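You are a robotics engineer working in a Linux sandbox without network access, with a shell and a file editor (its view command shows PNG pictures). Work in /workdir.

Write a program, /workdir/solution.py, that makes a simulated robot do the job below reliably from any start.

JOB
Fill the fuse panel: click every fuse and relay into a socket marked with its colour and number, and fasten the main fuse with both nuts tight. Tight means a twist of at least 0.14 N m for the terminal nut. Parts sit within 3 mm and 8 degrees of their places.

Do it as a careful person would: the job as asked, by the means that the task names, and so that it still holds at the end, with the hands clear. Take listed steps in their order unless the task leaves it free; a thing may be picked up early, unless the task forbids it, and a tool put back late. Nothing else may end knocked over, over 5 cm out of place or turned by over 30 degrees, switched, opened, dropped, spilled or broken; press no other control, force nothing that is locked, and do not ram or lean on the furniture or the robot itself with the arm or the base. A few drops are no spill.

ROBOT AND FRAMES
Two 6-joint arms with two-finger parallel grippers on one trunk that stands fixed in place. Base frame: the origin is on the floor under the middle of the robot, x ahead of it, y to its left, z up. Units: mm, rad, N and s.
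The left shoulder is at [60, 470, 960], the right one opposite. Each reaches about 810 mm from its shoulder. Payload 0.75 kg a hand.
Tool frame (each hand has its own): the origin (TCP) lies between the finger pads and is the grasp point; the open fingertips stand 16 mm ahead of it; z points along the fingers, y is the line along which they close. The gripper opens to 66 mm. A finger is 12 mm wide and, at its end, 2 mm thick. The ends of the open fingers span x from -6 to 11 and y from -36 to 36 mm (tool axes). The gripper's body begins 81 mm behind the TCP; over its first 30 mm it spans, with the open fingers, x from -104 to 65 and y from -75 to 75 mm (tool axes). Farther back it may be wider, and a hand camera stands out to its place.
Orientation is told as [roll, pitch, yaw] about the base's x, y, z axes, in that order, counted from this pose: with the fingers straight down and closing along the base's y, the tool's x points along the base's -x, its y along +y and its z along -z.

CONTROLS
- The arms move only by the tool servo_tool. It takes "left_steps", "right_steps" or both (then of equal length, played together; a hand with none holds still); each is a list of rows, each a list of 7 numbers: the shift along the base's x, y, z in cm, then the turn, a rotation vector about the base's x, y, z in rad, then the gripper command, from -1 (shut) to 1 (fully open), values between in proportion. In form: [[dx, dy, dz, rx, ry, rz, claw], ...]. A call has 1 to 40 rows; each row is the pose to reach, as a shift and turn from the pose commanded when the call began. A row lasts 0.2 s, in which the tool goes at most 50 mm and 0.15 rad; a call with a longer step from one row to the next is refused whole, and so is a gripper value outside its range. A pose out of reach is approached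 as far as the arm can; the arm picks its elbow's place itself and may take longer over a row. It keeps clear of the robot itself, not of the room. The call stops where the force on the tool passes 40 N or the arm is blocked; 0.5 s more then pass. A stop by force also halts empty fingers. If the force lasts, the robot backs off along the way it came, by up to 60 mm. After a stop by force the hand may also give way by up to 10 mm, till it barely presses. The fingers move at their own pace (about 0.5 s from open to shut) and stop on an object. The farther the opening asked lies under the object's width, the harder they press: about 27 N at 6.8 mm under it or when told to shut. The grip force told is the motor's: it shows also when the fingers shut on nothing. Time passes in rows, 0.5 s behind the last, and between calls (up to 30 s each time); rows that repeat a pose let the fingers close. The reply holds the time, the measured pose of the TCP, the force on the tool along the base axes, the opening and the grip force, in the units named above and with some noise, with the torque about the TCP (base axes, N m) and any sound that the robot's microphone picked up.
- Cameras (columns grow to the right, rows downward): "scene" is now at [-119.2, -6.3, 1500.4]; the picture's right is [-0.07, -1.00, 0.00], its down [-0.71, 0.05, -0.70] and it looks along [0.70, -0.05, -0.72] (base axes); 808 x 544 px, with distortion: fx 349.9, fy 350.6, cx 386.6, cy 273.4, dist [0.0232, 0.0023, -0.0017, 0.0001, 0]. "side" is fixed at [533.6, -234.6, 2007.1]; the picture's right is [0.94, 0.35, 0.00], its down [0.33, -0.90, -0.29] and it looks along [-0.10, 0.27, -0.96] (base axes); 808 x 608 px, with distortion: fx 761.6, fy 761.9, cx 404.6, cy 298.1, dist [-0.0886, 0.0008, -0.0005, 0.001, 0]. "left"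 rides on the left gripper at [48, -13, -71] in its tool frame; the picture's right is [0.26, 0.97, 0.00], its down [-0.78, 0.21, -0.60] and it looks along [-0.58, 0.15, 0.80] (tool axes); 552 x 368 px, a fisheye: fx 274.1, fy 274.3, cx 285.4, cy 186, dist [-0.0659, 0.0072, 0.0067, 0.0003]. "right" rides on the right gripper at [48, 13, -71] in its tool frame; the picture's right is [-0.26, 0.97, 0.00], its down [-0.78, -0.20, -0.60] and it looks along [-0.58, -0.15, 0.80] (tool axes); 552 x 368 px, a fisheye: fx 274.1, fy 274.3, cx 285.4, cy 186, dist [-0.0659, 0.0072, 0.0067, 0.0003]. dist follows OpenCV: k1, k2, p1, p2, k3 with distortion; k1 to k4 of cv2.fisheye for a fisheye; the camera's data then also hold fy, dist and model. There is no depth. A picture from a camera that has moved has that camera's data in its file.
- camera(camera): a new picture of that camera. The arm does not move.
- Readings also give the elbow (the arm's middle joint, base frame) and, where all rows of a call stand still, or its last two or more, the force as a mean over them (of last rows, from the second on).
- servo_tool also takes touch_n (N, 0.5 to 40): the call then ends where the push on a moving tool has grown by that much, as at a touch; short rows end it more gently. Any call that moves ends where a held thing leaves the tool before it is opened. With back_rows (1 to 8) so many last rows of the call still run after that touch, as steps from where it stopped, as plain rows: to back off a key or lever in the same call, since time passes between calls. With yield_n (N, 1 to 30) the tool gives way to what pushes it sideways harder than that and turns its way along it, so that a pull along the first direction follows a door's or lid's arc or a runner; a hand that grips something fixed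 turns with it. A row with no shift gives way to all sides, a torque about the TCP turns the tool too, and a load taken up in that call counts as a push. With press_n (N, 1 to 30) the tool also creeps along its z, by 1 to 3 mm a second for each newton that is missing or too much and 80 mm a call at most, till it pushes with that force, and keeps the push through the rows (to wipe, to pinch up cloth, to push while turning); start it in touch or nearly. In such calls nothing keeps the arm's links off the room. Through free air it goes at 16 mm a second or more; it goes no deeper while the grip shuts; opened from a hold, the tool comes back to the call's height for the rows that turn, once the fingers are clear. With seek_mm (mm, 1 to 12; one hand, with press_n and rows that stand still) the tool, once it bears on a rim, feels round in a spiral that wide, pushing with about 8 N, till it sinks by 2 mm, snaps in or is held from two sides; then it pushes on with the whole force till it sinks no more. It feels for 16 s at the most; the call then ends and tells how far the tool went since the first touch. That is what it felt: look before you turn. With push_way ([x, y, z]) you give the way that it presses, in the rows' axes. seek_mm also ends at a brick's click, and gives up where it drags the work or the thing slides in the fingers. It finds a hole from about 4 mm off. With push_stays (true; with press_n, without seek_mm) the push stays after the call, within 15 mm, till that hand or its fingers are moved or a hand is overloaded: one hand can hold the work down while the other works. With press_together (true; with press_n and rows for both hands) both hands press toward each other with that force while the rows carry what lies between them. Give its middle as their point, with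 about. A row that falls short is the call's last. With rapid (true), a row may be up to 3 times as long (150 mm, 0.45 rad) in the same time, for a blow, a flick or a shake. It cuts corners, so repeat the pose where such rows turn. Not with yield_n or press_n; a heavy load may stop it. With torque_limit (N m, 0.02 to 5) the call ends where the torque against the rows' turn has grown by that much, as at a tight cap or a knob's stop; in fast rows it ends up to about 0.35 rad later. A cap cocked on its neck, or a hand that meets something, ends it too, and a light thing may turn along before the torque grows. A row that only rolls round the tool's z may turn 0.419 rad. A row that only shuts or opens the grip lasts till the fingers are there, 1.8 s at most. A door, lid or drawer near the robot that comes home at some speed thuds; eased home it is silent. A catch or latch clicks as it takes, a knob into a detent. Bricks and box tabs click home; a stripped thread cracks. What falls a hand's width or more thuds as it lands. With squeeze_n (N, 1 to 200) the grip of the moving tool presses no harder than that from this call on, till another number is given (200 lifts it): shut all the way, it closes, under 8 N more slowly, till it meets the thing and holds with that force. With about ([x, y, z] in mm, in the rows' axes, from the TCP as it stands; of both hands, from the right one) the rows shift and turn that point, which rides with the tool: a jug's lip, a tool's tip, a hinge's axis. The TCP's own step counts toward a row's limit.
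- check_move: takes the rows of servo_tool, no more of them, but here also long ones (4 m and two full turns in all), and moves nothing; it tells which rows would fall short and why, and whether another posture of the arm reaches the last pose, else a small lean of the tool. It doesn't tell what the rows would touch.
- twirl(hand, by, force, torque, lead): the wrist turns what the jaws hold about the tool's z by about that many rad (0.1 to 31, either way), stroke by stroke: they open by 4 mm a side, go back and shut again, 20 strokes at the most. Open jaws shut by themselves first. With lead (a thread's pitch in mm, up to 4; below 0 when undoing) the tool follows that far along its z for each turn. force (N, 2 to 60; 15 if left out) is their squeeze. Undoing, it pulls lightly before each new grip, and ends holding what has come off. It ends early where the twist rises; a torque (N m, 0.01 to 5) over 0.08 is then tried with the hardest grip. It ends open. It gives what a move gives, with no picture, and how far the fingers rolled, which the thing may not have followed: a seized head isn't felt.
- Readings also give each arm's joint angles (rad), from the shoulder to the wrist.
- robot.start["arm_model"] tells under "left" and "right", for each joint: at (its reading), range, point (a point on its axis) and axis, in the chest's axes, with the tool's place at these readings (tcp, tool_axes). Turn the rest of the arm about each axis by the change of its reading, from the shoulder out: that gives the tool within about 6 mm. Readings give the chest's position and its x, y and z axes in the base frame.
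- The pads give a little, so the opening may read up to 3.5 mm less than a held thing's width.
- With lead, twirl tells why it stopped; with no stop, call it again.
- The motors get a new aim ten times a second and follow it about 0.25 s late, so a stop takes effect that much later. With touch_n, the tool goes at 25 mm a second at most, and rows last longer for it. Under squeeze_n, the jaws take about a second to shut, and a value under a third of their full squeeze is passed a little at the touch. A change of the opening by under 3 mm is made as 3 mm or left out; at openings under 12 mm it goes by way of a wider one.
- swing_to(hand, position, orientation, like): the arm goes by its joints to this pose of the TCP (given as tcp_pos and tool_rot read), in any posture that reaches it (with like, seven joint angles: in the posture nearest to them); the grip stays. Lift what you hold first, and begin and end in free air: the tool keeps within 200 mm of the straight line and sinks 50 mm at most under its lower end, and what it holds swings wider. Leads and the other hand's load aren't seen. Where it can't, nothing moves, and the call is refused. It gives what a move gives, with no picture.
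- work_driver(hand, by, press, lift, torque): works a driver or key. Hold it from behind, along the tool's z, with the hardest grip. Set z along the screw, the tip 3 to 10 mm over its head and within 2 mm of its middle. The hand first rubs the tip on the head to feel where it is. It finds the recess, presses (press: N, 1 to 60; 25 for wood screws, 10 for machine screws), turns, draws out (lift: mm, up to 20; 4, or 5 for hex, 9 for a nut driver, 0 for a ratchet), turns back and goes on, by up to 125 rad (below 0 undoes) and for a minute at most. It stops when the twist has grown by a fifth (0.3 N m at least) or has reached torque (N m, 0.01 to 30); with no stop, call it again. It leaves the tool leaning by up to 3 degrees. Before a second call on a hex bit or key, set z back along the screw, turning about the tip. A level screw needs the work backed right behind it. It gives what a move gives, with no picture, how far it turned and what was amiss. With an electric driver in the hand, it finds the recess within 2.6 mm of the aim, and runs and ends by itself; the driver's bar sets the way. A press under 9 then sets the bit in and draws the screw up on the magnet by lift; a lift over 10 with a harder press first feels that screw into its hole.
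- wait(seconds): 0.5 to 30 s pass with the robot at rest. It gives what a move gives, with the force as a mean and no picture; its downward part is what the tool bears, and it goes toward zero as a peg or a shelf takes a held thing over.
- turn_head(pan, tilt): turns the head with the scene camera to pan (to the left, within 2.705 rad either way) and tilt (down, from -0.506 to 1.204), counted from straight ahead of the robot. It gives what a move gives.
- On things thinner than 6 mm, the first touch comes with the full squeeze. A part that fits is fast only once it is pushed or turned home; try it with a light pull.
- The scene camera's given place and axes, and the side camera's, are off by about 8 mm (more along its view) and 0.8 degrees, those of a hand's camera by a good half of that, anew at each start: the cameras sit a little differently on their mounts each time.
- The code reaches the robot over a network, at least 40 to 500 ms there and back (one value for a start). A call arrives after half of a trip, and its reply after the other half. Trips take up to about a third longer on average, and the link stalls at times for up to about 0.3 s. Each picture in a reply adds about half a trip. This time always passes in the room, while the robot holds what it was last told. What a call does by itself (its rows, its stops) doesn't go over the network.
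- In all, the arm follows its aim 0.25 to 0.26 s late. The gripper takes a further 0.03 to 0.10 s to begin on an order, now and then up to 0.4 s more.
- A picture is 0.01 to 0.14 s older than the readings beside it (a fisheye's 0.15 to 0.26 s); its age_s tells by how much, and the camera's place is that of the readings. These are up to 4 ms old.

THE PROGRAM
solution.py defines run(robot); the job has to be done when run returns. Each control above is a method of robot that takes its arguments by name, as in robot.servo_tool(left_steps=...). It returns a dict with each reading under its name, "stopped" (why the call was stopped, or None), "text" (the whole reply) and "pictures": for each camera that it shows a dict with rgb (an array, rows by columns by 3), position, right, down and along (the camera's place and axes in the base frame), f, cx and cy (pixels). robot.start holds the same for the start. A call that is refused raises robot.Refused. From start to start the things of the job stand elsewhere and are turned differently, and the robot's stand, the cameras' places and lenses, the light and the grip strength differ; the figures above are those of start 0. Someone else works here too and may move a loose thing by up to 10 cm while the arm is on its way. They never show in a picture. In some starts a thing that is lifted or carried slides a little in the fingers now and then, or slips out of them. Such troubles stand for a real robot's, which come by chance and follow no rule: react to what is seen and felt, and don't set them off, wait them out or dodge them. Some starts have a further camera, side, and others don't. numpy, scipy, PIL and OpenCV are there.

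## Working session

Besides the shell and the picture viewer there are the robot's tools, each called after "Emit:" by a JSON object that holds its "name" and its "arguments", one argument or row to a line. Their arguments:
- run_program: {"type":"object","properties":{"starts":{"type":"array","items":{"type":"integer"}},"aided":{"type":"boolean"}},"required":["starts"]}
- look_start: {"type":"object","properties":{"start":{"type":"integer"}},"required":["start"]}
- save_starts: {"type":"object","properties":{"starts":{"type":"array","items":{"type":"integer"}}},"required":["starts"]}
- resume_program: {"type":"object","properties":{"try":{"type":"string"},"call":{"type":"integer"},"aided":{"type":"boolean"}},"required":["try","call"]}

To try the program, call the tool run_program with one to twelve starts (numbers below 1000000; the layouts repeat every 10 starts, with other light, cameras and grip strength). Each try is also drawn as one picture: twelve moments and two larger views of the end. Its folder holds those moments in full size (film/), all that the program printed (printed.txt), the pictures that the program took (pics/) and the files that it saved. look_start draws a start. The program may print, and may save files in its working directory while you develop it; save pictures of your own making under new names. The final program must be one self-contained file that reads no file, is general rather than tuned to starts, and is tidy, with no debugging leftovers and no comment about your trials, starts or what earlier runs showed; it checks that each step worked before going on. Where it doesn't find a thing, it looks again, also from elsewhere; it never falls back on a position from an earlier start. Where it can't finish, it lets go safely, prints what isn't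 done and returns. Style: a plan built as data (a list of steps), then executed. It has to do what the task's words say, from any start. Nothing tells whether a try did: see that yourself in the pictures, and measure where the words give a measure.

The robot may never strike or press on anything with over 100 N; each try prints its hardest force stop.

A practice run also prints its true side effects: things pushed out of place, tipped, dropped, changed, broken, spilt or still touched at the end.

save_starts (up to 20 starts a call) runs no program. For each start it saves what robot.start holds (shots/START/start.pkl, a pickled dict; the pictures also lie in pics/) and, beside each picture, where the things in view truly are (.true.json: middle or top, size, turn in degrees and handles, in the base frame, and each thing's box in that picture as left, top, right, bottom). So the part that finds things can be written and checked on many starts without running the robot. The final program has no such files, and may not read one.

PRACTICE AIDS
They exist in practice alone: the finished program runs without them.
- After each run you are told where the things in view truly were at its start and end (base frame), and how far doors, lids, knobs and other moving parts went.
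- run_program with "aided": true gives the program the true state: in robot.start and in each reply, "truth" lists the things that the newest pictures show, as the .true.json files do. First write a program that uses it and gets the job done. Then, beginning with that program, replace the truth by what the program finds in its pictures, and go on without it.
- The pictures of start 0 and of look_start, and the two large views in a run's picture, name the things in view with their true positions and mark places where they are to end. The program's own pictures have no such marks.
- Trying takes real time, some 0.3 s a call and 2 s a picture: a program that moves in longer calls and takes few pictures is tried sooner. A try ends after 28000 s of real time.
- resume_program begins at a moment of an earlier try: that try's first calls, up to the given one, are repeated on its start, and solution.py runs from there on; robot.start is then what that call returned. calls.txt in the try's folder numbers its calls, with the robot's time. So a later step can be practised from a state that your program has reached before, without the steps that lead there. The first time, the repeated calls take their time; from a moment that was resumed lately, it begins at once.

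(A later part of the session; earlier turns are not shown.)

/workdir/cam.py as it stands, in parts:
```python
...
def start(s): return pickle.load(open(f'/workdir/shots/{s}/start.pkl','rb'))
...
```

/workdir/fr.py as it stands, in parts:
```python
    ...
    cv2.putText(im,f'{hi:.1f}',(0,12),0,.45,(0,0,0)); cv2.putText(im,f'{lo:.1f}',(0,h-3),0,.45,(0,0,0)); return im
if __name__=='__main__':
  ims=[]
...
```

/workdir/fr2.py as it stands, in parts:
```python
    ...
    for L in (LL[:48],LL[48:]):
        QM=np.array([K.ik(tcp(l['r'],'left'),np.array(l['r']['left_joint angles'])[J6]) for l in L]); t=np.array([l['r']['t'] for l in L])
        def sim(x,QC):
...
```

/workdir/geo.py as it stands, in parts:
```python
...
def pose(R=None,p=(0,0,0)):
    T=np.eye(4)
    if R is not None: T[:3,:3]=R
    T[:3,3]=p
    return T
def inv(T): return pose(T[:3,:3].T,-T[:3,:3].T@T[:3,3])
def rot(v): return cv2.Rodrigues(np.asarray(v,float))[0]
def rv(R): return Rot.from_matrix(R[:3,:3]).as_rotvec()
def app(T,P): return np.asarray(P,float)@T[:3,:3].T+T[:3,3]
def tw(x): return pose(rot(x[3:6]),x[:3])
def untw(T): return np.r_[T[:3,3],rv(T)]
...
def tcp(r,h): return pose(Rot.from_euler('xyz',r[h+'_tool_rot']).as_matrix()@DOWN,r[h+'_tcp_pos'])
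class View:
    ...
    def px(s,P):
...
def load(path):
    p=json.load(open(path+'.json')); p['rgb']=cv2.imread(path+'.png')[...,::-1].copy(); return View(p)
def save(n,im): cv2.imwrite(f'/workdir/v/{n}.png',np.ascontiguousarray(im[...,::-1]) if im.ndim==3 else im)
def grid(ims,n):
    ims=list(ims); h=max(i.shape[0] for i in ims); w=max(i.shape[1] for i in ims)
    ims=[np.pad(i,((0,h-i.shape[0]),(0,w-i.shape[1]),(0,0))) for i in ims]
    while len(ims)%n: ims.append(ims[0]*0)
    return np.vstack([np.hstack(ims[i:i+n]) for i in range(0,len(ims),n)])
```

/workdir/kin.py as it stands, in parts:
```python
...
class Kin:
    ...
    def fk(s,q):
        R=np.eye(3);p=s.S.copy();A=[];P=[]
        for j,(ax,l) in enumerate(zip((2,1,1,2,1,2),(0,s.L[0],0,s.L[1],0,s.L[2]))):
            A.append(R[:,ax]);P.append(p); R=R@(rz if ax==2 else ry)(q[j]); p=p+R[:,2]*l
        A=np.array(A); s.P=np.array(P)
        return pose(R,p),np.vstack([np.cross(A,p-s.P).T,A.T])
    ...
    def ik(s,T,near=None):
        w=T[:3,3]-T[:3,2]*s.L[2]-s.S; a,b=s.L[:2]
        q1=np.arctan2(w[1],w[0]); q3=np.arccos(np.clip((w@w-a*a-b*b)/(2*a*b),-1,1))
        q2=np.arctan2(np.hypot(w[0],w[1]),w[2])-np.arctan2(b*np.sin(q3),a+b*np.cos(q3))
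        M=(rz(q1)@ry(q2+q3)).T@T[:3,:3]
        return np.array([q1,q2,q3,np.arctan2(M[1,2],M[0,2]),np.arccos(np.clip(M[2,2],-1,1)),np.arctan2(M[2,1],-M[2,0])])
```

Emit:
{"name": "run_program", "arguments": {
  "starts": [0,14,8,3],
  "aided": true
}}

```text
start 0: the program ran to its end; ended at 231 s after 154 calls; force stops 0; side effects: none; picture: runs/005_start0/film.png
truly, at the start (base frame, mm): main fuse middle [488.0, 298.0, 826.0], turned 145.0 degrees; green blade fuse middle [676.0, 359.0, 804.0], turned 88.0 degrees; yellow blade fuse middle [423.0, 370.0, 804.0], turned -26.0 degrees; blue blade fuse middle [625.0, 398.0, 804.0], turned 40.0 degrees; orange blade fuse middle [415.0, 210.0, 804.0], turned -42.0 degrees; yellow blade fuse middle [636.0, 201.0, 804.0], turned -175.0 degrees; red blade fuse middle [680.0, 122.0, 804.0], turned -163.0 degrees; green blade fuse middle [556.0, 459.0, 804.0], turned 11.0 degrees; orange blade fuse middle [553.0, 384.0, 804.0], turned 107.0 degrees; pink cartridge fuse middle [514.0, -87.0, 819.0], turned -97.0 degrees; yellow cartridge fuse middle [556.0, -189.0, 819.0], turned -97.0 degrees; green cartridge fuse middle [455.0, -129.0, 819.0], turned -97.0 degrees; pink cartridge fuse middle [503.0, -183.0, 819.0], turned -97.0 degrees; red cartridge fuse middle [567.0, -94.0, 819.0], turned -97.0 degrees; black relay middle [449.0, -176.0, 825.0], turned -97.0 degrees; white relay middle [562.0, -141.0, 825.0], turned -97.0 degrees
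truly, at the end (base frame, mm): main fuse middle [488.0, 298.0, 826.0], turned 145.0 degrees; green blade fuse middle [676.0, 359.0, 804.0], turned 88.0 degrees; yellow blade fuse middle [423.0, 370.0, 804.0], turned -26.0 degrees; blue blade fuse middle [625.0, 398.0, 804.0], turned 40.0 degrees; orange blade fuse middle [415.0, 210.0, 804.0], turned -42.0 degrees; yellow blade fuse middle [636.0, 201.0, 804.0], turned -175.0 degrees; red blade fuse middle [680.0, 122.0, 804.0], turned -163.0 degrees; green blade fuse middle [556.0, 459.0, 804.0], turned 11.0 degrees; orange blade fuse middle [553.0, 384.0, 804.0], turned 107.0 degrees; pink cartridge fuse middle [514.0, -87.0, 819.0], turned -97.0 degrees; yellow cartridge fuse middle [556.0, -189.0, 819.0], turned -97.0 degrees; green cartridge fuse middle [455.0, -129.0, 819.0], turned -97.0 degrees; pink cartridge fuse middle [503.0, -183.0, 819.0], turned -97.0 degrees; red cartridge fuse middle [567.0, -94.0, 819.0], turned -97.0 degrees; black relay middle [449.0, -176.0, 825.0], turned -97.0 degrees; white relay middle [562.0, -141.0, 825.0], turned -97.0 degrees

start 14: the program ran to its end; ended at 209 s after 154 calls; force stops 0; side effects: none; picture: runs/005_start14/film.png
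truly, at the start (base frame, mm): main fuse middle [568.0, 294.0, 826.0], turned 160.0 degrees; green blade fuse middle [609.0, 225.0, 804.0], turned -152.0 degrees; yellow blade fuse middle [627.0, 367.0, 804.0], turned -180.0 degrees; blue blade fuse middle [478.0, 451.0, 804.0], turned 49.0 degrees; orange blade fuse middle [591.0, 465.0, 804.0], turned -88.0 degrees; yellow blade fuse middle [607.0, 166.0, 804.0], turned 9.0 degrees; red blade fuse middle [426.0, 494.0, 804.0], turned 102.0 degrees; green blade fuse middle [360.0, 240.0, 804.0], turned 92.0 degrees; orange blade fuse middle [358.0, 400.0, 804.0], turned 75.0 degrees; pink cartridge fuse middle [474.0, -42.0, 819.0], turned -98.0 degrees; yellow cartridge fuse middle [514.0, -145.0, 819.0], turned -98.0 degrees; green cartridge fuse middle [413.0, -82.0, 819.0], turned -98.0 degrees; pink cartridge fuse middle [460.0, -137.0, 819.0], turned -98.0 degrees; red cartridge fuse middle [527.0, -50.0, 819.0], turned -98.0 degrees; black relay middle [407.0, -130.0, 825.0], turned -98.0 degrees; white relay middle [520.0, -97.0, 825.0], turned -98.0 degrees
truly, at the end (base frame, mm): main fuse middle [568.0, 294.0, 826.0], turned 160.0 degrees; green blade fuse middle [609.0, 225.0, 804.0], turned -152.0 degrees; yellow blade fuse middle [627.0, 367.0, 804.0], turned -180.0 degrees; blue blade fuse middle [478.0, 451.0, 804.0], turned 49.0 degrees; orange blade fuse middle [591.0, 465.0, 804.0], turned -88.0 degrees; yellow blade fuse middle [607.0, 166.0, 804.0], turned 9.0 degrees; red blade fuse middle [426.0, 494.0, 804.0], turned 102.0 degrees; green blade fuse middle [360.0, 240.0, 804.0], turned 92.0 degrees; orange blade fuse middle [358.0, 400.0, 804.0], turned 75.0 degrees; pink cartridge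 fuse middle [474.0, -42.0, 819.0], turned -98.0 degrees; yellow cartridge fuse middle [514.0, -145.0, 819.0], turned -98.0 degrees; green cartridge fuse middle [413.0, -82.0, 819.0], turned -98.0 degrees; pink cartridge fuse middle [460.0, -137.0, 819.0], turned -98.0 degrees; red cartridge fuse middle [527.0, -50.0, 819.0], turned -98.0 degrees; black relay middle [407.0, -130.0, 825.0], turned -98.0 degrees; white relay middle [520.0, -97.0, 825.0], turned -98.0 degrees

start 8: the program ran to its end; ended at 224 s after 154 calls; force stops 0; side effects: none; picture: runs/005_start8/film.png
truly, at the start (base frame, mm): main fuse middle [430.0, 329.0, 826.0], turned 101.0 degrees; green blade fuse middle [431.0, 458.0, 804.0], turned -13.0 degrees; yellow blade fuse middle [369.0, 473.0, 804.0], turned -131.0 degrees; blue blade fuse middle [548.0, 471.0, 804.0], turned -64.0 degrees; orange blade fuse middle [615.0, 216.0, 804.0], turned -20.0 degrees; yellow blade fuse middle [489.0, 475.0, 804.0], turned -138.0 degrees; red blade fuse middle [610.0, 371.0, 804.0], turned 171.0 degrees; green blade fuse middle [595.0, 263.0, 804.0], turned -128.0 degrees; orange blade fuse middle [358.0, 192.0, 804.0], turned 83.0 degrees; pink cartridge fuse middle [488.0, -29.0, 819.0], turned -90.0 degrees; yellow cartridge fuse middle [541.0, -126.0, 819.0], turned -90.0 degrees; green cartridge fuse middle [434.0, -77.0, 819.0], turned -90.0 degrees; pink cartridge fuse middle [487.0, -125.0, 819.0], turned -90.0 degrees; red cartridge fuse middle [542.0, -30.0, 819.0], turned -90.0 degrees; black relay middle [433.0, -125.0, 825.0], turned -90.0 degrees; white relay middle [542.0, -78.0, 825.0], turned -90.0 degrees
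truly, at the end (base frame, mm): main fuse middle [430.0, 329.0, 826.0], turned 101.0 degrees; green blade fuse middle [431.0, 458.0, 804.0], turned -13.0 degrees; yellow blade fuse middle [369.0, 473.0, 804.0], turned -131.0 degrees; blue blade fuse middle [548.0, 471.0, 804.0], turned -64.0 degrees; orange blade fuse middle [615.0, 216.0, 804.0], turned -20.0 degrees; yellow blade fuse middle [489.0, 475.0, 804.0], turned -138.0 degrees; red blade fuse middle [610.0, 371.0, 804.0], turned 171.0 degrees; green blade fuse middle [595.0, 263.0, 804.0], turned -128.0 degrees; orange blade fuse middle [358.0, 192.0, 804.0], turned 83.0 degrees; pink cartridge fuse middle [488.0, -29.0, 819.0], turned -90.0 degrees; yellow cartridge fuse middle [541.0, -126.0, 819.0], turned -90.0 degrees; green cartridge fuse middle [434.0, -77.0, 819.0], turned -90.0 degrees; pink cartridge fuse middle [487.0, -125.0, 819.0], turned -90.0 degrees; red cartridge fuse middle [542.0, -30.0, 819.0], turned -90.0 degrees; black relay middle [433.0, -125.0, 825.0], turned -90.0 degrees; white relay middle [542.0, -78.0, 825.0], turned -90.0 degrees

start 3: the program ran to its end; ended at 208 s after 154 calls; force stops 0; side effects: none; picture: runs/005_start3/film.png
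truly, at the start (base frame, mm): main fuse middle [545.0, 200.0, 826.0], turned -15.0 degrees; green blade fuse middle [544.0, 320.0, 804.0], turned 163.0 degrees; yellow blade fuse middle [456.0, 181.0, 804.0], turned -27.0 degrees; blue blade fuse middle [500.0, 318.0, 804.0], turned -25.0 degrees; orange blade fuse middle [458.0, 110.0, 804.0], turned 118.0 degrees; yellow blade fuse middle [702.0, 108.0, 804.0], turned -55.0 degrees; red blade fuse middle [553.0, 411.0, 804.0], turned -49.0 degrees; green blade fuse middle [646.0, 382.0, 804.0], turned -88.0 degrees; orange blade fuse middle [589.0, 331.0, 804.0], turned -46.0 degrees; pink cartridge fuse middle [553.0, -159.0, 819.0], turned -93.0 degrees; yellow cartridge fuse middle [602.0, -257.0, 819.0], turned -93.0 degrees; green cartridge fuse middle [497.0, -204.0, 819.0], turned -93.0 degrees; pink cartridge fuse middle [548.0, -255.0, 819.0], turned -93.0 degrees; red cartridge fuse middle [607.0, -161.0, 819.0], turned -93.0 degrees; black relay middle [494.0, -252.0, 825.0], turned -93.0 degrees; white relay middle [604.0, -209.0, 825.0], turned -93.0 degrees
truly, at the end (base frame, mm): main fuse middle [545.0, 200.0, 826.0], turned -15.0 degrees; green blade fuse middle [544.0, 320.0, 804.0], turned 163.0 degrees; yellow blade fuse middle [456.0, 181.0, 804.0], turned -27.0 degrees; blue blade fuse middle [500.0, 318.0, 804.0], turned -25.0 degrees; orange blade fuse middle [458.0, 110.0, 804.0], turned 118.0 degrees; yellow blade fuse middle [702.0, 108.0, 804.0], turned -55.0 degrees; red blade fuse middle [553.0, 411.0, 804.0], turned -49.0 degrees; green blade fuse middle [646.0, 382.0, 804.0], turned -88.0 degrees; orange blade fuse middle [589.0, 331.0, 804.0], turned -46.0 degrees; pink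 cartridge fuse middle [553.0, -159.0, 819.0], turned -93.0 degrees; yellow cartridge fuse middle [602.0, -257.0, 819.0], turned -93.0 degrees; green cartridge fuse middle [497.0, -204.0, 819.0], turned -93.0 degrees; pink cartridge fuse middle [548.0, -255.0, 819.0], turned -93.0 degrees; red cartridge fuse middle [607.0, -161.0, 819.0], turned -93.0 degrees; black relay middle [494.0, -252.0, 825.0], turned -93.0 degrees; white relay middle [604.0, -209.0, 825.0], turned -93.0 degrees
```

```bash
cd /workdir; cat > fit.py <<'E'
from kin import *
def lines(spec):
    """spec: (from, to, outward, count) -> array (n, 3, 3) of point, tangent, outward."""
    out=[]
    for a,b,o,n in spec:
        a,b=np.array(a,float),np.array(b,float)
        out+=[[a+(b-a)*(i+.5)/n,(b-a)/np.linalg.norm(b-a),o] for i in range(n)]
    return np.array(out,float)
def sample(img,uv):
    uv=uv.astype(np.float32); sh=uv.shape[:-1]; uv=uv.reshape(-1,sh[-1],2)
    g=cv2.remap(img,uv[...,0],uv[...,1],cv2.INTER_LINEAR,borderValue=(np.nan,)*4)
    return g.reshape(sh+img.shape[2:])
def normals(v,T,E):
    a=v.px(app(T,E[:,0])); t=v.px(app(T,E[:,0]+.1*E[:,1]))-a; o=v.px(app(T,E[:,0]+.1*E[:,2]))-a
    n=np.c_[t[:,1],-t[:,0]]; n/=np.linalg.norm(n,axis=1)[:,None]+1e-12
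    return a,n*np.sign((n*o).sum(1))[:,None]
def find_edges(F,a,n,w):
    s=np.arange(-w-1,w+1.01,.5); g=sample(F,a[:,None]+n[:,None]*s[None,:,None])
    d=g[:,:-2]-g[:,2:]; ok=np.isfinite(d).all(1); d=np.nan_to_num(d)
    i=d[:,1:-1].argmax(1)+1; r=np.arange(len(i)); m=d[r,i]
    off=.5*(d[r,i-1]-d[r,i+1])/np.minimum(d[r,i-1]-2*m+d[r,i+1],-1e-6)
    return a+n*(s[1:-1][i]+.5*np.clip(off,-1,1))[:,None],np.where(ok,m,0)
E
cat > fing.py <<'E'
from fit import *
def model(p,op):
    xa,xb,zt,y0,t0,fx,fy,nx,ny=p; sp=[]
    for s in(-1,1):
        y=s*(op/2+y0); A=np.array([xa,y,zt]);B=np.array([xb,y,zt]); A2=A+[0,s*t0,0]
        f=np.array([fx,s*fy,-1]); n=np.array([nx,s*ny,-1])
        sp+=[(B+2*f,B+50*f,(0,-s,0),14),(A2+2*n,A2+30*n,(0,s,.3),12),(A+[-2,0,0],B+[1.5,0,0],(0,-s,0),6)]
    return lines(sp)
def feat(v): return cv2.GaussianBlur(-np.sqrt(v.img[...,0]+v.img[...,1]+1),(0,0),.6)
if __name__=='__main__':
  V=[]
  for run,s in [('005',0),('005',14),('005',8),('005',3),('004',0),('004',14)]:
    L=pickle.load(open(f'runs/{run}_start{s}/log.pkl','rb'))
    if run=='005' and s in(0,14):
        for l in L:
            if l['tag'] in('wait','zero'): print(l['tag'],l['r']['t'],l['r']['left_tcp_pos'],l['r']['left_tool_rot'],l['r']['left_joint angles'])
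    for l in L:
        if l['tag']=='fing' and l['r'][l['c']+'_opening']>10:
            v=View(l['pic']); h=l['c']; V.append((v,inv(v.T)@tcp(l['r'],h),l['r'][h+'_opening'],(s,h)))
  for h in('left','right'):
    Ms=[inv(T) for v,T,o,k in V if k[1]==h]; print(h,np.median([untw(M) for M in Ms],0).round(4),np.std([untw(M) for M in Ms],0).round(4))
  keys=sorted(set(k for *_,k in V)); X={k:np.zeros(6) for k in keys}
  p=np.array([8.3,-3.3,16,0,1.5,-.32,.09,.32,.42])
  g=np.stack(np.meshgrid(*[np.arange(-14,15,2.)]*3),-1).reshape(-1,3)
  for k in keys:
    sc=0
    for v,T,o,kk in V:
        if kk!=k: continue
        E=model(p,o); a,n=normals(v,T,E); uv=v.px(app(T,E[:,0][None]+g[:,None])); F=feat(v)
        sc=sc+np.clip(np.nan_to_num(sample(F,uv-4*n)-sample(F,uv+4*n)),-3,4).sum(1)
    X[k][:3]=g[sc.argmax()]
  for w in (8,6,4,3,2,2):
    M=[]
    for v,T,o,k in V:
        a,n=normals(v,T@tw(X[k]),model(p,o)); e,m=find_edges(feat(v),a,n,w); M.append((e,n,m>.8))
    def f(x):
        out=[(x[2]-16,),(x[0]+x[1]-5,)]+[x[9+6*i:15+6*i]/([5]*3+[.008]*3)*.3 for i in range(len(keys))]
        for (v,T,o,k),(e,n,ok) in zip(V,M):
            i=keys.index(k); out.append(((v.px(app(T@tw(x[9+6*i:15+6*i]),model(x[:9],o)[:,0]))-e)*n).sum(1)[ok])
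        return np.concatenate(out)
    r=least_squares(f,np.r_[p,np.ravel([X[k] for k in keys])],loss='soft_l1',f_scale=w/5,max_nfev=10); p=r.x[:9]
    for i,k in enumerate(keys): X[k]=r.x[9+6*i:15+6*i]
    print(w,np.median(abs(r.fun)).round(2),p.round(3))
  for k in keys: print(k,X[k].round(3))
  pickle.dump((p,X),open('fing.pkl','wb'))
  ims=[]
  for v,T,o,k in V[:8]:
    im=cv2.resize(v.rgb,None,fx=1,fy=1)
    for q in v.px(app(T@tw(X[k]),model(p,o)[:,0])): cv2.circle(im,tuple(int(round(x)) for x in q),1,(255,0,0),-1)
    ims.append(im[60:330,80:480])
  save('a',grid(ims,4))
E
python3 fing.py
```

```text
wait 11.1 [465.1, 517.4, 919.9] [-0.012, 0.003, -0.002] [-0.122, 0.251, 0.0, 1.717, 0.012, 1.178, -0.129]
wait 12.4 [465.2, 517.5, 920.0] [-0.012, 0.003, -0.002] [-0.122, 0.251, 0.0, 1.716, 0.012, 1.178, -0.129]
wait 13.7 [465.3, 517.5, 920.0] [-0.012, 0.003, -0.002] [-0.122, 0.251, 0.0, 1.716, 0.012, 1.178, -0.129]
wait 15.0 [465.4, 517.6, 920.1] [-0.012, 0.002, -0.002] [-0.122, 0.251, 0.0, 1.716, 0.012, 1.178, -0.129]
wait 16.3 [465.6, 517.7, 920.1] [-0.012, 0.002, -0.002] [-0.122, 0.253, 0.0, 1.716, 0.014, 1.178, -0.129]
zero 17.3 [465.7, 517.7, 920.1] [-0.012, 0.002, -0.002] [-0.124, 0.253, 0.0, 1.716, 0.014, 1.178, -0.129]
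zero 18.3 [465.7, 517.8, 920.1] [-0.012, 0.002, -0.002] [-0.124, 0.253, 0.0, 1.714, 0.014, 1.178, -0.131]
zero 19.3 [465.8, 517.9, 920.1] [-0.012, 0.002, -0.002] [-0.124, 0.253, 0.0, 1.714, 0.014, 1.178, -0.131]
zero 20.3 [465.9, 518.0, 919.9] [-0.012, 0.002, 0.0] [-0.124, 0.253, 0.0, 1.714, 0.014, 1.178, -0.131]
zero 21.3 [466.0, 518.1, 919.9] [-0.012, 0.002, 0.0] [-0.124, 0.253, 0.0, 1.714, 0.014, 1.178, -0.131]
zero 22.4 [466.0, 518.1, 919.9] [-0.012, 0.002, 0.0] [-0.124, 0.253, 0.0, 1.714, 0.014, 1.178, -0.131]
wait 8.7 [465.2, 519.2, 918.0] [-0.002, 0.007, -0.004] [-0.122, 0.257, 0.0, 1.717, 0.002, 1.176, -0.127]
wait 9.8 [465.3, 519.2, 918.0] [-0.002, 0.007, -0.004] [-0.122, 0.257, 0.0, 1.717, 0.0, 1.176, -0.127]
wait 10.8 [465.5, 519.3, 918.1] [-0.002, 0.007, -0.004] [-0.122, 0.257, 0.0, 1.717, 0.0, 1.176, -0.127]
wait 11.9 [465.5, 519.2, 918.2] [-0.002, 0.007, -0.004] [-0.122, 0.257, 0.0, 1.716, 0.0, 1.176, -0.127]
wait 13.0 [465.6, 519.3, 918.2] [-0.002, 0.005, -0.003] [-0.122, 0.257, 0.0, 1.716, 0.0, 1.176, -0.127]
zero 13.8 [465.7, 519.3, 918.3] [-0.002, 0.005, -0.003] [-0.122, 0.257, 0.0, 1.716, 0.0, 1.176, -0.127]
zero 14.6 [465.8, 519.3, 918.3] [-0.002, 0.005, -0.003] [-0.122, 0.257, 0.0, 1.716, 0.0, 1.176, -0.127]
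zero 15.4 [465.8, 519.3, 918.4] [-0.002, 0.005, -0.003] [-0.122, 0.257, 0.0, 1.716, 0.0, 1.176, -0.127]
zero 16.1 [465.9, 519.4, 918.4] [-0.002, 0.005, -0.003] [-0.122, 0.257, 0.0, 1.714, 0.0, 1.176, -0.127]
zero 16.9 [466.0, 519.4, 918.4] [-0.002, 0.005, -0.003] [-0.122, 0.257, 0.0, 1.714, 0.0, 1.176, -0.127]
zero 17.7 [466.0, 519.4, 918.5] [-0.002, 0.005, -0.003] [-0.122, 0.257, 0.0, 1.714, 0.0, 1.176, -0.127]
left [ 47.7341 -13.0946 -71.2426  -0.5439  -0.4189   1.2655] [1.046  0.3101 0.187  0.0009 0.001  0.0012]
right [ 47.9978  12.4927 -72.0294  -0.4477  -0.5842   1.7597] [0.4035 1.3395 0.3012 0.0007 0.0012 0.0011]
8 0.75 [ 8.381 -3.251 16.062  0.132  1.532 -0.231  0.111  0.325  0.571]
6 0.63 [ 8.358 -3.214 16.104  0.141  1.529 -0.226  0.109  0.311  0.527]
4 0.27 [ 8.129 -1.668 15.926  0.052  1.883 -0.363  0.104  0.215  0.414]
3 0.25 [ 7.387 -2.378 15.942  0.061  1.758 -0.365  0.103  0.21   0.424]
2 0.25 [ 7.416 -2.403 15.957  0.047  1.667 -0.367  0.104  0.206  0.43 ]
2 0.25 [ 7.427 -2.413 15.957  0.047  1.592 -0.366  0.104  0.205  0.433]
(0, 'left') [ 4.544  1.342 -0.106  0.002  0.005 -0.001]
(0, 'right') [ 2.598 -1.649 -0.692  0.003 -0.001 -0.006]
(3, 'left') [-4.214 -0.501  1.65  -0.003  0.007  0.002]
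(3, 'right') [  3.981  -1.194 -10.201   0.003   0.      0.006]
(8, 'left') [-4.7    2.513  1.067  0.002  0.006 -0.007]
(8, 'right') [ 3.996  3.691 -9.399 -0.02  -0.008 -0.07 ]
(14, 'left') [-3.136  1.481  3.707  0.002  0.003  0.005]
(14, 'right') [  8.621  -1.09  -12.094  -0.025  -0.024  -0.031]
```

View /workdir/v/a.png

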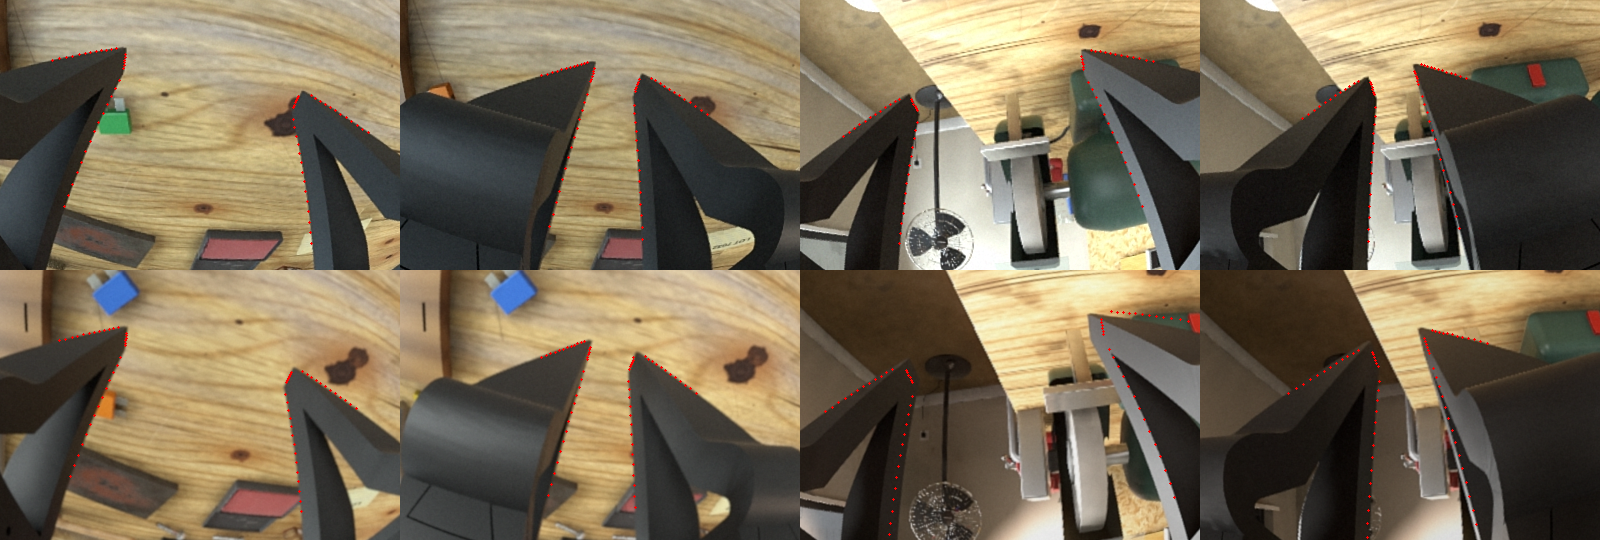

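```bash
cd /workdir; cat > pan2.py <<'E'
from fit import *
LAB=np.array([[-72,105.3-29*i,15.2,24.2] for i in range(8)]+[[-11.2,107.7-29*i,15.2,24.2] for i in range(5)]+[[36.17,84.6-53.95*i,15.2,24.2] for i in range(4)]+[[-14.67,-73.2,9.2,44.2]])
def rect(cx,cy,sx,sy,n=5,m=.8,z=0):
    sp=[]
    for s in(-1,1):
        sp+=[((cx+s*sx/2,cy-m*sy/2,z),(cx+s*sx/2,cy+m*sy/2,z),(s,0,0),n+1),((cx-m*sx/2,cy+s*sy/2,z),(cx+m*sx/2,cy+s*sy/2,z),(0,s,0),n-1)]
    return sp
PE=lines(sum([rect(*l) for l in LAB],[]))
def finger_pts(op,s):
    P=[]
    for z,x0,x1,y0,y1 in[(16,-2.6,7.6,0,1.7),(-20,-15.7,15,3.5,17.5),(-42,-24,21,5.8,25)]:
        P+=[[x,s*(op/2+y),z] for x in(x0,x1) for y in(y0,y1)]
    Q=[[x,s*(op/2+y),z] for x,z in[(22,-40),(29,-46),(31,-54),(27,-64),(22,-80),(-28,-60),(-24,-42),(-20,-80)] for y in(6,28)]
    return np.array(P),np.array(Q)
def fmask(v,M,op,grow=3):
    m=np.zeros(v.rgb.shape[:2],np.uint8)
    for s in(-1,1):
        for P in finger_pts(op,s):
            t=np.linspace(0,1,5)[:,None,None,None]; Q=(P[None,:,None]*t+P[None,None]*(1-t)).reshape(-1,3)
            cv2.fillConvexPoly(m,cv2.convexHull(v.px(app(inv(M),Q)).round().astype(np.int32)),1)
    yy,xx=np.mgrid[:m.shape[0],:m.shape[1]]; m[np.hypot(xx-v.c[0],yy-v.c[1])>v.f[0]*1.0]=1
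    return cv2.dilate(m,np.ones((2*grow+1,)*2,np.uint8))>0
def lum(v,mask,s=.6):
    F=cv2.GaussianBlur(v.img.mean(2),(0,0),s); F[mask]=np.nan; return F
def many(X): 
    R=Rot.from_rotvec(X[:,3:]).as_matrix(); return R,X[:,:3]
def search(v,T,mask,sig,seed=0):
    rng=np.random.default_rng(seed); E=PE[::2]
    Pin=E[:,0]-E[:,2]*1.2; Pout=E[:,0]+E[:,2]*1.8
    mu=np.zeros(6); L=np.diag(sig); best=None
    for it,b in enumerate((2.5,2.5,2,1.5,1.2,1,1)):
        F=np.sqrt(lum(v,mask,b)); X=mu+rng.normal(size=(3000 if it==0 else 500,6))@L.T; R,p=many(X)
        f=lambda P:sample(F,v.px(np.einsum('kij,nj->kni',R,app(T,P))+p[:,None]))
        sc=np.nansum(np.clip(f(Pin)-f(Pout),-3,3),1)-.5*((X/sig)**2).sum(1)
        top=X[np.argsort(-sc)[:25 if it else 12]]; mu=top[:6].mean(0); L=np.linalg.cholesky(np.cov(top.T)*.8+.12*L@L.T)
    return tw(mu)@T
def refine(v,T,F,E,ws,sig,thr):
    T0=T
    for w in ws:
        a,n=normals(v,T,E); e,m=find_edges(F,a,n,w); ok=m>thr
        for it in range(4):
            Q=app(T,E[ok,0]); a=v.px(Q); r=((a-e[ok])*n[ok]).sum(1)
            G=np.stack([((v.px(Q+d*.01)-a)*n[ok]).sum(1)/.01 for d in np.eye(3)],1); J=np.c_[G,np.cross(Q,G)]
            W=1/(1+(r/(w/4))**2)/.5**2; H=J.T@(J*W[:,None])
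            T=tw(-np.linalg.solve(H+np.diag(1/sig**2),J.T@(W*r)+untw(T@inv(T0))/sig**2))@T
    vis=np.isfinite(sample(F,normals(v,T,E)[0]))
    return T,H,int((abs(r)<.7).sum()),int(vis.sum())
if __name__=='__main__':
  import time
  p,X=pickle.load(open('fing.pkl','rb')); out={}
  for s,c in[(0,(524,87)),(14,(476,132)),(8,(469,139)),(3,(570,33))]:
    L=pickle.load(open(f'runs/005_start{s}/log.pkl','rb')); st=pickle.load(open(f'shots/{s}/start.pkl','rb'))
    for h in('left','right'):
        Mg=inv(tcp(st,h))@View(st['pictures'][h]).T; M=inv(tw(X[s,h]))@Mg; ims=[]; res=[]; Tp=pose(None,(*c,828)); t0=time.time()
        for i,l in enumerate(L):
            if l['tag']!='cal' or l['c']!=h: continue
            v=View(l['pic']); mask=fmask(v,M,66); Tt=v.T@inv(Mg); best=None
            for seed in range(4):
                T=search(v,inv(Tt@M)@Tp,mask,np.array([9,9,9,.035,.035,.035]),seed)
                T,H,g,n=refine(v,T,lum(v,mask),PE,(5,3,2,1.5),np.array([20]*3+[.1]*3),18)
                if best is None or g>best[2]: best=T,H,g,n
                if g>.75*n: break
            T,H,g,n=best
            res.append(dict(Tt=Tt,T=T,H=H,g=g,n=n,r=l['r'],Ts=L[i-1]['Ts'],prev=L[i-1]['Ts'],M=M,i=i))
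            if g>.7*n and g>100: Tp=pose(None,.7*Tp[:3,3]+.3*(Tt@M@T)[:3,3])
            im=v.rgb.copy(); im[mask]//=2
            for q in v.px(app(T,PE[:,0])): cv2.circle(im,tuple(int(round(x)) for x in q),1,(255,0,0),-1)
            ims.append(im)
        print(s,h,round(time.time()-t0),[(r['g'],r['n']) for r in res]); out[s,h]=res
        if s==14: save('a' if h=='left' else 'b',grid(ims[:6],3))
  pickle.dump(out,open('cal.pkl','wb'))
E
python3 pan2.py
```

```text
0 left 20 [(259, 296), (133, 309), (215, 315), (216, 247), (210, 246), (217, 243), (182, 273), (168, 182), (291, 305), (249, 256), (259, 265), (243, 257), (186, 292), (267, 301), (222, 235), (229, 241), (230, 244), (233, 238), (238, 298), (168, 181), (217, 239), (195, 275), (197, 276), (196, 274), (240, 280), (240, 263), (171, 350), (133, 182), (142, 181), (136, 178), (231, 247), (278, 307)]
0 right 13 [(198, 248), (233, 249), (217, 223), (297, 360), (308, 360), (311, 360), (202, 244), (327, 350), (234, 248), (264, 277), (260, 276), (262, 281), (201, 226), (328, 349), (258, 276), (309, 333), (313, 334), (296, 327), (220, 234), (252, 267), (289, 349), (273, 297), (275, 306), (277, 300), (317, 326), (313, 335), (191, 216), (257, 286), (259, 284), (266, 287), (216, 233), (291, 342)]
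14 left 43 [(172, 319), (84, 307), (106, 308), (161, 282), (155, 284), (151, 260), (141, 241), (138, 307), (164, 269), (204, 303), (187, 306), (192, 301), (186, 309), (202, 314), (194, 302), (183, 259), (184, 266), (183, 259), (215, 259), (180, 241), (174, 256), (177, 249), (175, 247), (171, 254), (190, 235), (129, 278), (139, 225), (171, 254), (167, 251), (168, 246), (171, 255), (177, 297)]
14 right 13 [(315, 360), (259, 334), (308, 341), (183, 256), (195, 262), (190, 255), (190, 218), (160, 195), (289, 360), (191, 243), (197, 247), (190, 243), (196, 234), (248, 285), (139, 166), (308, 347), (317, 350), (312, 335), (286, 329), (254, 287), (237, 309), (274, 322), (276, 312), (261, 301), (157, 194), (298, 360), (236, 274), (313, 332), (314, 330), (304, 331), (302, 339), (159, 200)]
8 left 17 [(269, 309), (78, 291), (85, 303), (266, 281), (267, 283), (258, 275), (256, 291), (165, 326), (223, 258), (302, 315), (304, 315), (303, 312), (254, 322), (251, 260), (228, 281), (229, 237), (228, 234), (231, 234), (265, 281), (236, 288), (224, 237), (241, 271), (239, 275), (245, 271), (185, 279), (144, 210), (188, 229), (243, 259), (246, 260), (244, 257), (252, 268), (142, 146)]
8 right 31 [(197, 269), (157, 263), (176, 232), (178, 244), (194, 244), (160, 212), (236, 360), (186, 266), (186, 240), (224, 297), (216, 300), (225, 307), (194, 257), (246, 339), (244, 314), (205, 277), (215, 284), (215, 287), (204, 353), (156, 215), (235, 335), (190, 275), (180, 273), (186, 273), (206, 289), (234, 324), (247, 336), (230, 352), (238, 354), (246, 360), (188, 248), (182, 239)]
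3 left 17 [(247, 293), (152, 279), (235, 323), (193, 214), (194, 215), (208, 228), (224, 298), (225, 310), (217, 258), (197, 220), (219, 242), (203, 228), (184, 354), (191, 253), (267, 345), (245, 266), (252, 268), (264, 278), (290, 305), (253, 339), (314, 360), (152, 227), (184, 242), (166, 242), (126, 143), (215, 258), (254, 303), (273, 283), (261, 279), (262, 275), (221, 277), (276, 300)]
3 right 15 [(233, 293), (241, 316), (290, 360), (285, 348), (281, 348), (289, 344), (197, 237), (276, 360), (220, 261), (224, 256), (219, 253), (214, 246), (271, 360), (260, 308), (287, 334), (170, 245), (176, 235), (161, 228), (297, 333), (257, 332), (221, 294), (300, 343), (293, 340), (304, 340), (271, 320), (219, 341), (223, 277), (240, 306), (247, 314), (254, 316), (176, 260), (278, 328)]
```

View /workdir/v/a.png

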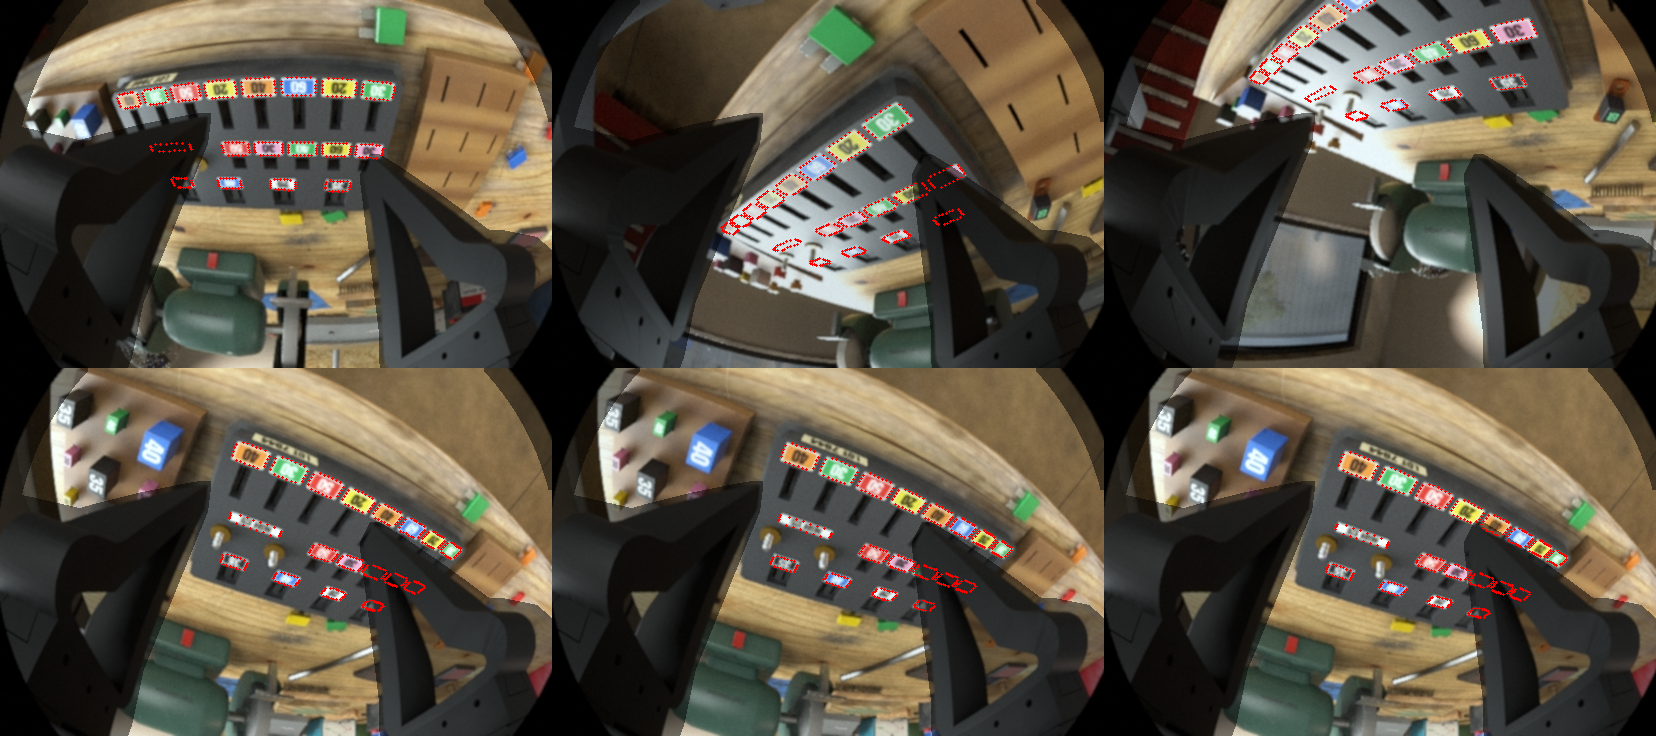

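```bash
cd /workdir; cat > cal.py <<'E'
from fit import *
C=pickle.load(open('cal.pkl','rb'))
def grav(K,q):
    T,J=K.fk(q); P=K.P; A=J[3:].T
    ms=[(1,(P[1]+P[2])/2,.8),(2,(P[2]+P[4])/2,.75),(4,P[4]+T[:3,2]*85-T[:3,0]*15,.9)]
    tau=np.zeros(6)
    for j in range(6):
        for k,c,m in ms:
            if j<=k or k==4: tau[j]+=A[j]@np.cross(c-P[j],[0,0,-9.81e-3*m])
    return tau
for (s,h),res in C.items():
    st=pickle.load(open(f'shots/{s}/start.pkl','rb')); K=Kin(st['arm_model'][h])
    res=[r for r in res if r['g']>.5*r['n']]
    Q=[K.ik(r['Tt']) for r in res]; G=[grav(K,q) for q in Q]
    D=[]
    for r,q,pr in zip(res,Q,[None]+res):
        Ts=r['Ts']; a=K.ik(Ts[-3]) if len(Ts)>2 else K.ik(Ts[0]); D.append(np.sign(K.ik(Ts[-1])-a))
    def pred(x,i):
        q=Q[i]; dq=x[12:18]+x[18:24]*G[i]+x[24:30]*np.tanh(G[i]/.05)+x[30:36]*D[i]+x[36:42]*(q-np.array([-.7*(1 if h=='left' else -1),1,1,0,1,0]))
        return inv(K.fk(q+dq)[0]@res[i]['M']@tw(x[6:12]))@pose(rot(x[3:6]),x[:3])
    Tp=res[0]['Tt']@res[0]['M']@res[0]['T']
    for name,on in [('off',[]),('off+grav',[18]),('off+grav+sg',[18,24]),('off+grav+dir',[18,30]),('all',[18,24,30,36])]:
        sig=np.r_[[30]*3,1e-4,1e-4,1e-4,[2]*3,[.01]*3,[.06]*6,np.full(24,1e-6)]; x0=np.zeros(42); x0[:3]=Tp[:3,3]
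        for k in on: sig[k:k+6]=.02
        def err(x,i):
            A=pred(x,i)@inv(res[i]['T']); c=inv(res[i]['M'])[:3,3]; return np.r_[app(A,c)-c,rv(A)]
        f=lambda y:np.r_[y,np.ravel([err(x0+y*sig,i)/([.7]*3+[.004]*3) for i in range(len(res))])]
        r=least_squares(f,np.zeros(42),loss='soft_l1'); x=x0+r.x*sig; e=np.array([err(x,i) for i in range(len(res))])
        print(s,h,name,len(res),(np.sqrt((e**2).mean(0))*[1,1,1,1e3,1e3,1e3]).round(1),end=' ')
        print((x[:3].round(1),x[6:9].round(1),(x[12:]*1e3).round().astype(int).reshape(-1,6).tolist()) if name in('all',) else '')
E
python3 cal.py
```

```text
0 left off 30 [0.4 0.5 0.3 2.4 2.6 1.2] 
0 left off+grav 30 [0.3 0.4 0.3 2.4 2.3 0.9] 
0 left off+grav+sg 30 [0.3 0.4 0.3 2.4 2.3 1.1] 
0 left off+grav+dir 30 [0.3 0.4 0.3 2.4 2.2 1. ] 
0 left all 30 [0.3 0.4 0.3 2.4 1.9 0.9] (array([528.1,  82.4, 830.6]), array([-0.2, -1.1, -0.8]), [[-14, 6, 9, 47, -3, 16], [0, -1, -3, 2, 0, 2], [0, 1, 1, 0, 1, 5], [0, 0, 0, 0, 0, 0], [-6, 4, 1, -3, 0, -1]])
0 right off 32 [0.3 0.4 0.5 1.6 2.  1.1] 
0 right off+grav 32 [0.4 0.4 0.4 1.8 1.8 1.2] 
0 right off+grav+sg 32 [0.4 0.4 0.4 1.8 1.8 1.2] 
0 right off+grav+dir 32 [0.3 0.4 0.4 1.8 1.8 1.1] 
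0 right all 32 [0.3 0.4 0.3 1.5 1.7 1.1] (array([528.6,  81.5, 834. ]), array([ 1.1,  0.1, -2.3]), [[16, 10, -1, -35, -11, -9], [0, -2, 0, 6, 4, 1], [0, 1, 0, 0, -1, 2], [0, 0, 0, 0, 0, 0], [-1, 1, -5, 0, -1, -1]])
14 left off 28 [0.5 0.5 0.5 4.8 4.4 2.5] 
14 left off+grav 28 [0.5 0.5 0.5 4.8 4.2 2.3] 
14 left off+grav+sg 28 [0.4 0.5 0.4 4.7 4.3 2.2] 
14 left off+grav+dir 28 [0.5 0.5 0.5 4.8 4.2 2.3] 
14 left all 28 [0.5 0.5 0.4 4.7 3.9 2.1] (array([487.5, 133.2, 830.2]), array([-0.6,  1.1, -0.2]), [[-1, -15, 7, 13, -36, -63], [0, 2, -3, 2, 11, 2], [0, -2, 1, -2, -1, 3], [0, 0, 0, 0, 0, -1], [-2, -10, -2, -6, 5, 0]])
14 right off 32 [0.6 0.7 0.7 1.9 3.  2.7] 
14 right off+grav 32 [0.7 0.7 0.6 1.8 2.7 2.4] 
14 right off+grav+sg 32 [0.7 0.7 0.7 1.8 2.8 2.2] 
14 right off+grav+dir 32 [0.6 0.6 0.6 1.8 2.6 2.2] 
14 right all 32 [0.6 0.6 0.5 1.6 2.5 2. ] (array([470.1, 130.8, 829.1]), array([ -4. ,   2.1, -11. ]), [[19, 19, -16, -30, 20, -40], [0, -2, 4, 9, 3, 0], [0, 2, -2, 0, 1, -6], [0, -1, -2, -1, -1, 0], [-4, -7, -10, 6, -6, 2]])
8 left off 30 [0.5 0.6 0.8 2.2 2.7 3.8] 
8 left off+grav 30 [0.5 0.6 0.8 2.1 2.7 3.7] 
8 left off+grav+sg 30 [0.5 0.6 0.8 2.1 2.7 3.7] 
8 left off+grav+dir 30 [0.5 0.6 0.8 2.1 2.7 3.5] 
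8 left all 30 [0.5 0.5 0.7 2.  2.7 3.3] (array([476.9, 128.7, 827.5]), array([-0.6, -0.8, -1. ]), [[-1, 14, -2, 0, 7, 16], [0, -1, -1, 3, -2, -1], [0, 1, 0, 0, 1, 1], [0, 0, 0, 0, -1, -1], [-6, -2, 1, 2, 3, 0]])
8 right off 32 [0.5 0.4 0.5 3.  2.6 2.4] 
8 right off+grav 32 [0.5 0.5 0.5 2.9 2.4 2.5] 
8 right off+grav+sg 32 [0.5 0.4 0.5 2.9 2.4 2.4] 
8 right off+grav+dir 32 [0.5 0.4 0.5 2.9 2.5 2.4] 
8 right all 32 [0.4 0.4 0.5 2.7 2.4 2.3] (array([480.2, 130.9, 831.3]), array([ -1.9,   3.2, -11.1]), [[5, 7, -4, -8, -23, -113], [0, -1, 2, 7, -5, -1], [0, 1, 0, 0, -3, 0], [0, 0, 0, 0, 0, 0], [-4, -8, -9, 2, -7, 1]])
3 left off 32 [0.4 0.4 0.4 2.5 2.2 1.6] 
3 left off+grav 32 [0.3 0.4 0.4 2.5 2.2 1.6] 
3 left off+grav+sg 32 [0.3 0.4 0.4 2.5 2.2 1.6] 
3 left off+grav+dir 32 [0.3 0.4 0.3 2.4 2.2 1.4] 
3 left all 32 [0.3 0.3 0.3 2.3 2.2 1.3] (array([572.1,  30.5, 829.1]), array([-0.5,  0.4,  0.2]), [[8, 2, 1, -22, 36, -5], [0, 0, 0, 3, -1, 2], [0, 0, 0, -1, 0, -1], [0, 0, -1, -1, -1, 0], [-2, -2, -3, 1, 0, 0]])
3 right off 32 [0.7 0.8 0.7 3.2 3.1 2. ] 
3 right off+grav 32 [0.7 0.8 0.6 3.3 3.1 1.9] 
3 right off+grav+sg 32 [0.7 0.8 0.6 3.4 3.  1.9] 
3 right off+grav+dir 32 [0.6 0.8 0.6 3.2 3.  1.8] 
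3 right all 32 [0.6 0.8 0.5 2.8 2.8 1.7] (array([581.3,  32. , 834.1]), array([-0.9,  2. , -1.8]), [[-11, 38, 16, 48, -27, 27], [0, -6, -2, 4, -1, -1], [0, 4, 2, 0, -3, -1], [0, 0, 0, -1, 0, 0], [-2, 6, -14, 5, -3, 0]])
```

```bash
cd /workdir; cat > mos.py <<'E'
from pan2 import *
C=pickle.load(open('cal.pkl','rb'))
V=[]
for s in (0,8,3):
    L=pickle.load(open(f'runs/005_start{s}/log.pkl','rb'))
    for h in('left','right'):
        for r in C[s,h]:
            if r['g']>.78*r['n']:
                v=View(L[r['i']]['pic']); V.append((v,r['T'],fmask(v,r['M'],66,8)))
def mosaic(x0,x1,y0,y1,z,k,n=8,steep=0):
    X,Y=np.meshgrid(np.arange(x1,x0,-1/k),np.arange(y1,y0,-1/k),indexing='ij'); P=np.stack([X,Y,np.full_like(X,z)],-1)
    c=np.array([(x0+x1)/2,(y0+y1)/2,z]); out=[]
    for v,T,m in V:
        d=inv(T)[:3,3]-c; q=(d[2]/np.linalg.norm(d))**(1+steep)/np.linalg.norm(d)
        uv=v.px(app(T,P)); im=v.img.copy(); im[m]=np.nan; g=sample(im,uv)
        if np.isfinite(g).mean()>.98: out.append((q,g))
    out.sort(key=lambda t:-t[0]); g=np.nanmean([o[1]/np.nanmedian(o[1]) for o in out[:n]],0)
    return np.nan_to_num(g)
def show(g,x1,y1,k):
    im=np.clip(g*150,0,255).astype(np.uint8).copy()
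    for x in range(int(x1)//5*5,int(x1-g.shape[0]/k),-5): cv2.line(im,(0,int((x1-x)*k)),(6,int((x1-x)*k)),(255,0,0)); cv2.putText(im,str(x),(7,int((x1-x)*k)+4),0,.35,(255,0,0))
    for y in range(int(y1)//5*5,int(y1-g.shape[1]/k),-5): cv2.line(im,(int((y1-y)*k),0),(int((y1-y)*k),6),(255,0,0)); cv2.putText(im,str(y),(int((y1-y)*k)-8,16),0,.35,(255,0,0))
    return im
def edge(p,lo,k,x1):
    d=np.diff(ndi.gaussian_filter1d(p,1.5)); f=lambda i:x1-(i+.5+.5*(d[i-1]-d[i+1])/(d[i-1]-2*d[i]+d[i+1]))/k
    n=len(d)//2; return f(d[1:n].argmin()+1),f(n+d[n:-1].argmax())
if __name__=='__main__':
    ims=[]
    for nm,cx,cy,sx,sy in [('b',-47.8,105.3-29*i,29,9) for i in range(8)]+[('c',6.8,107.7-29*i,15,12) for i in range(5)]+[('r',59,84.6-54*i,26,22) for i in range(4)]:
        g=mosaic(cx-sx/2-1.5,cx+sx/2+3,cy-sy/2-3,cy+sy/2+3,0,10,10).mean(2)
        a=edge(g[:,50:-50].mean(1),0,10,cx+sx/2+3); b=edge(g[50:-50].mean(0),0,10,cy+sy/2+3)
        print(nm,np.round([np.mean(a),np.mean(b),a[0]-a[1],b[0]-b[1]],2))
    for z in(0,-4,-6,-8,-10):
        ims.append(np.vstack([show(mosaic(-67,-28,3,34,z,10,14),-28,34,10),show(mosaic(42,77,69,100,z,10,14),77,100,10),show(mosaic(-6,20,34,65,z,10,14),20,65,10)]))
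    save('a',np.hstack(ims))
E
python3 mos.py
```

```text
b [-47.55 105.16  29.36   9.49]
b [-47.63  76.26  29.39   9.55]
b [-47.55  47.23  29.44   9.57]
b [-47.58  18.31  29.43   9.54]
b [-47.63 -10.66  29.53   9.59]
b [-47.64 -39.78  29.54   9.48]
b [-47.63 -68.86  29.44   9.26]
b [-47.61 -97.91  29.5    8.99]
c [  7.25 107.6   15.46  12.48]
c [ 7.22 78.7  15.56 12.66]
c [ 7.22 49.74 15.53 12.62]
c [ 7.24 20.8  15.56 12.61]
c [ 7.28 -8.24 15.55 12.64]
r [59.01 84.61 26.55 22.36]
r [59.23 30.79 26.67 22.62]
r [ 59.14 -23.24  26.53  22.41]
r [ 58.49 -77.02  27.26  22.55]
```

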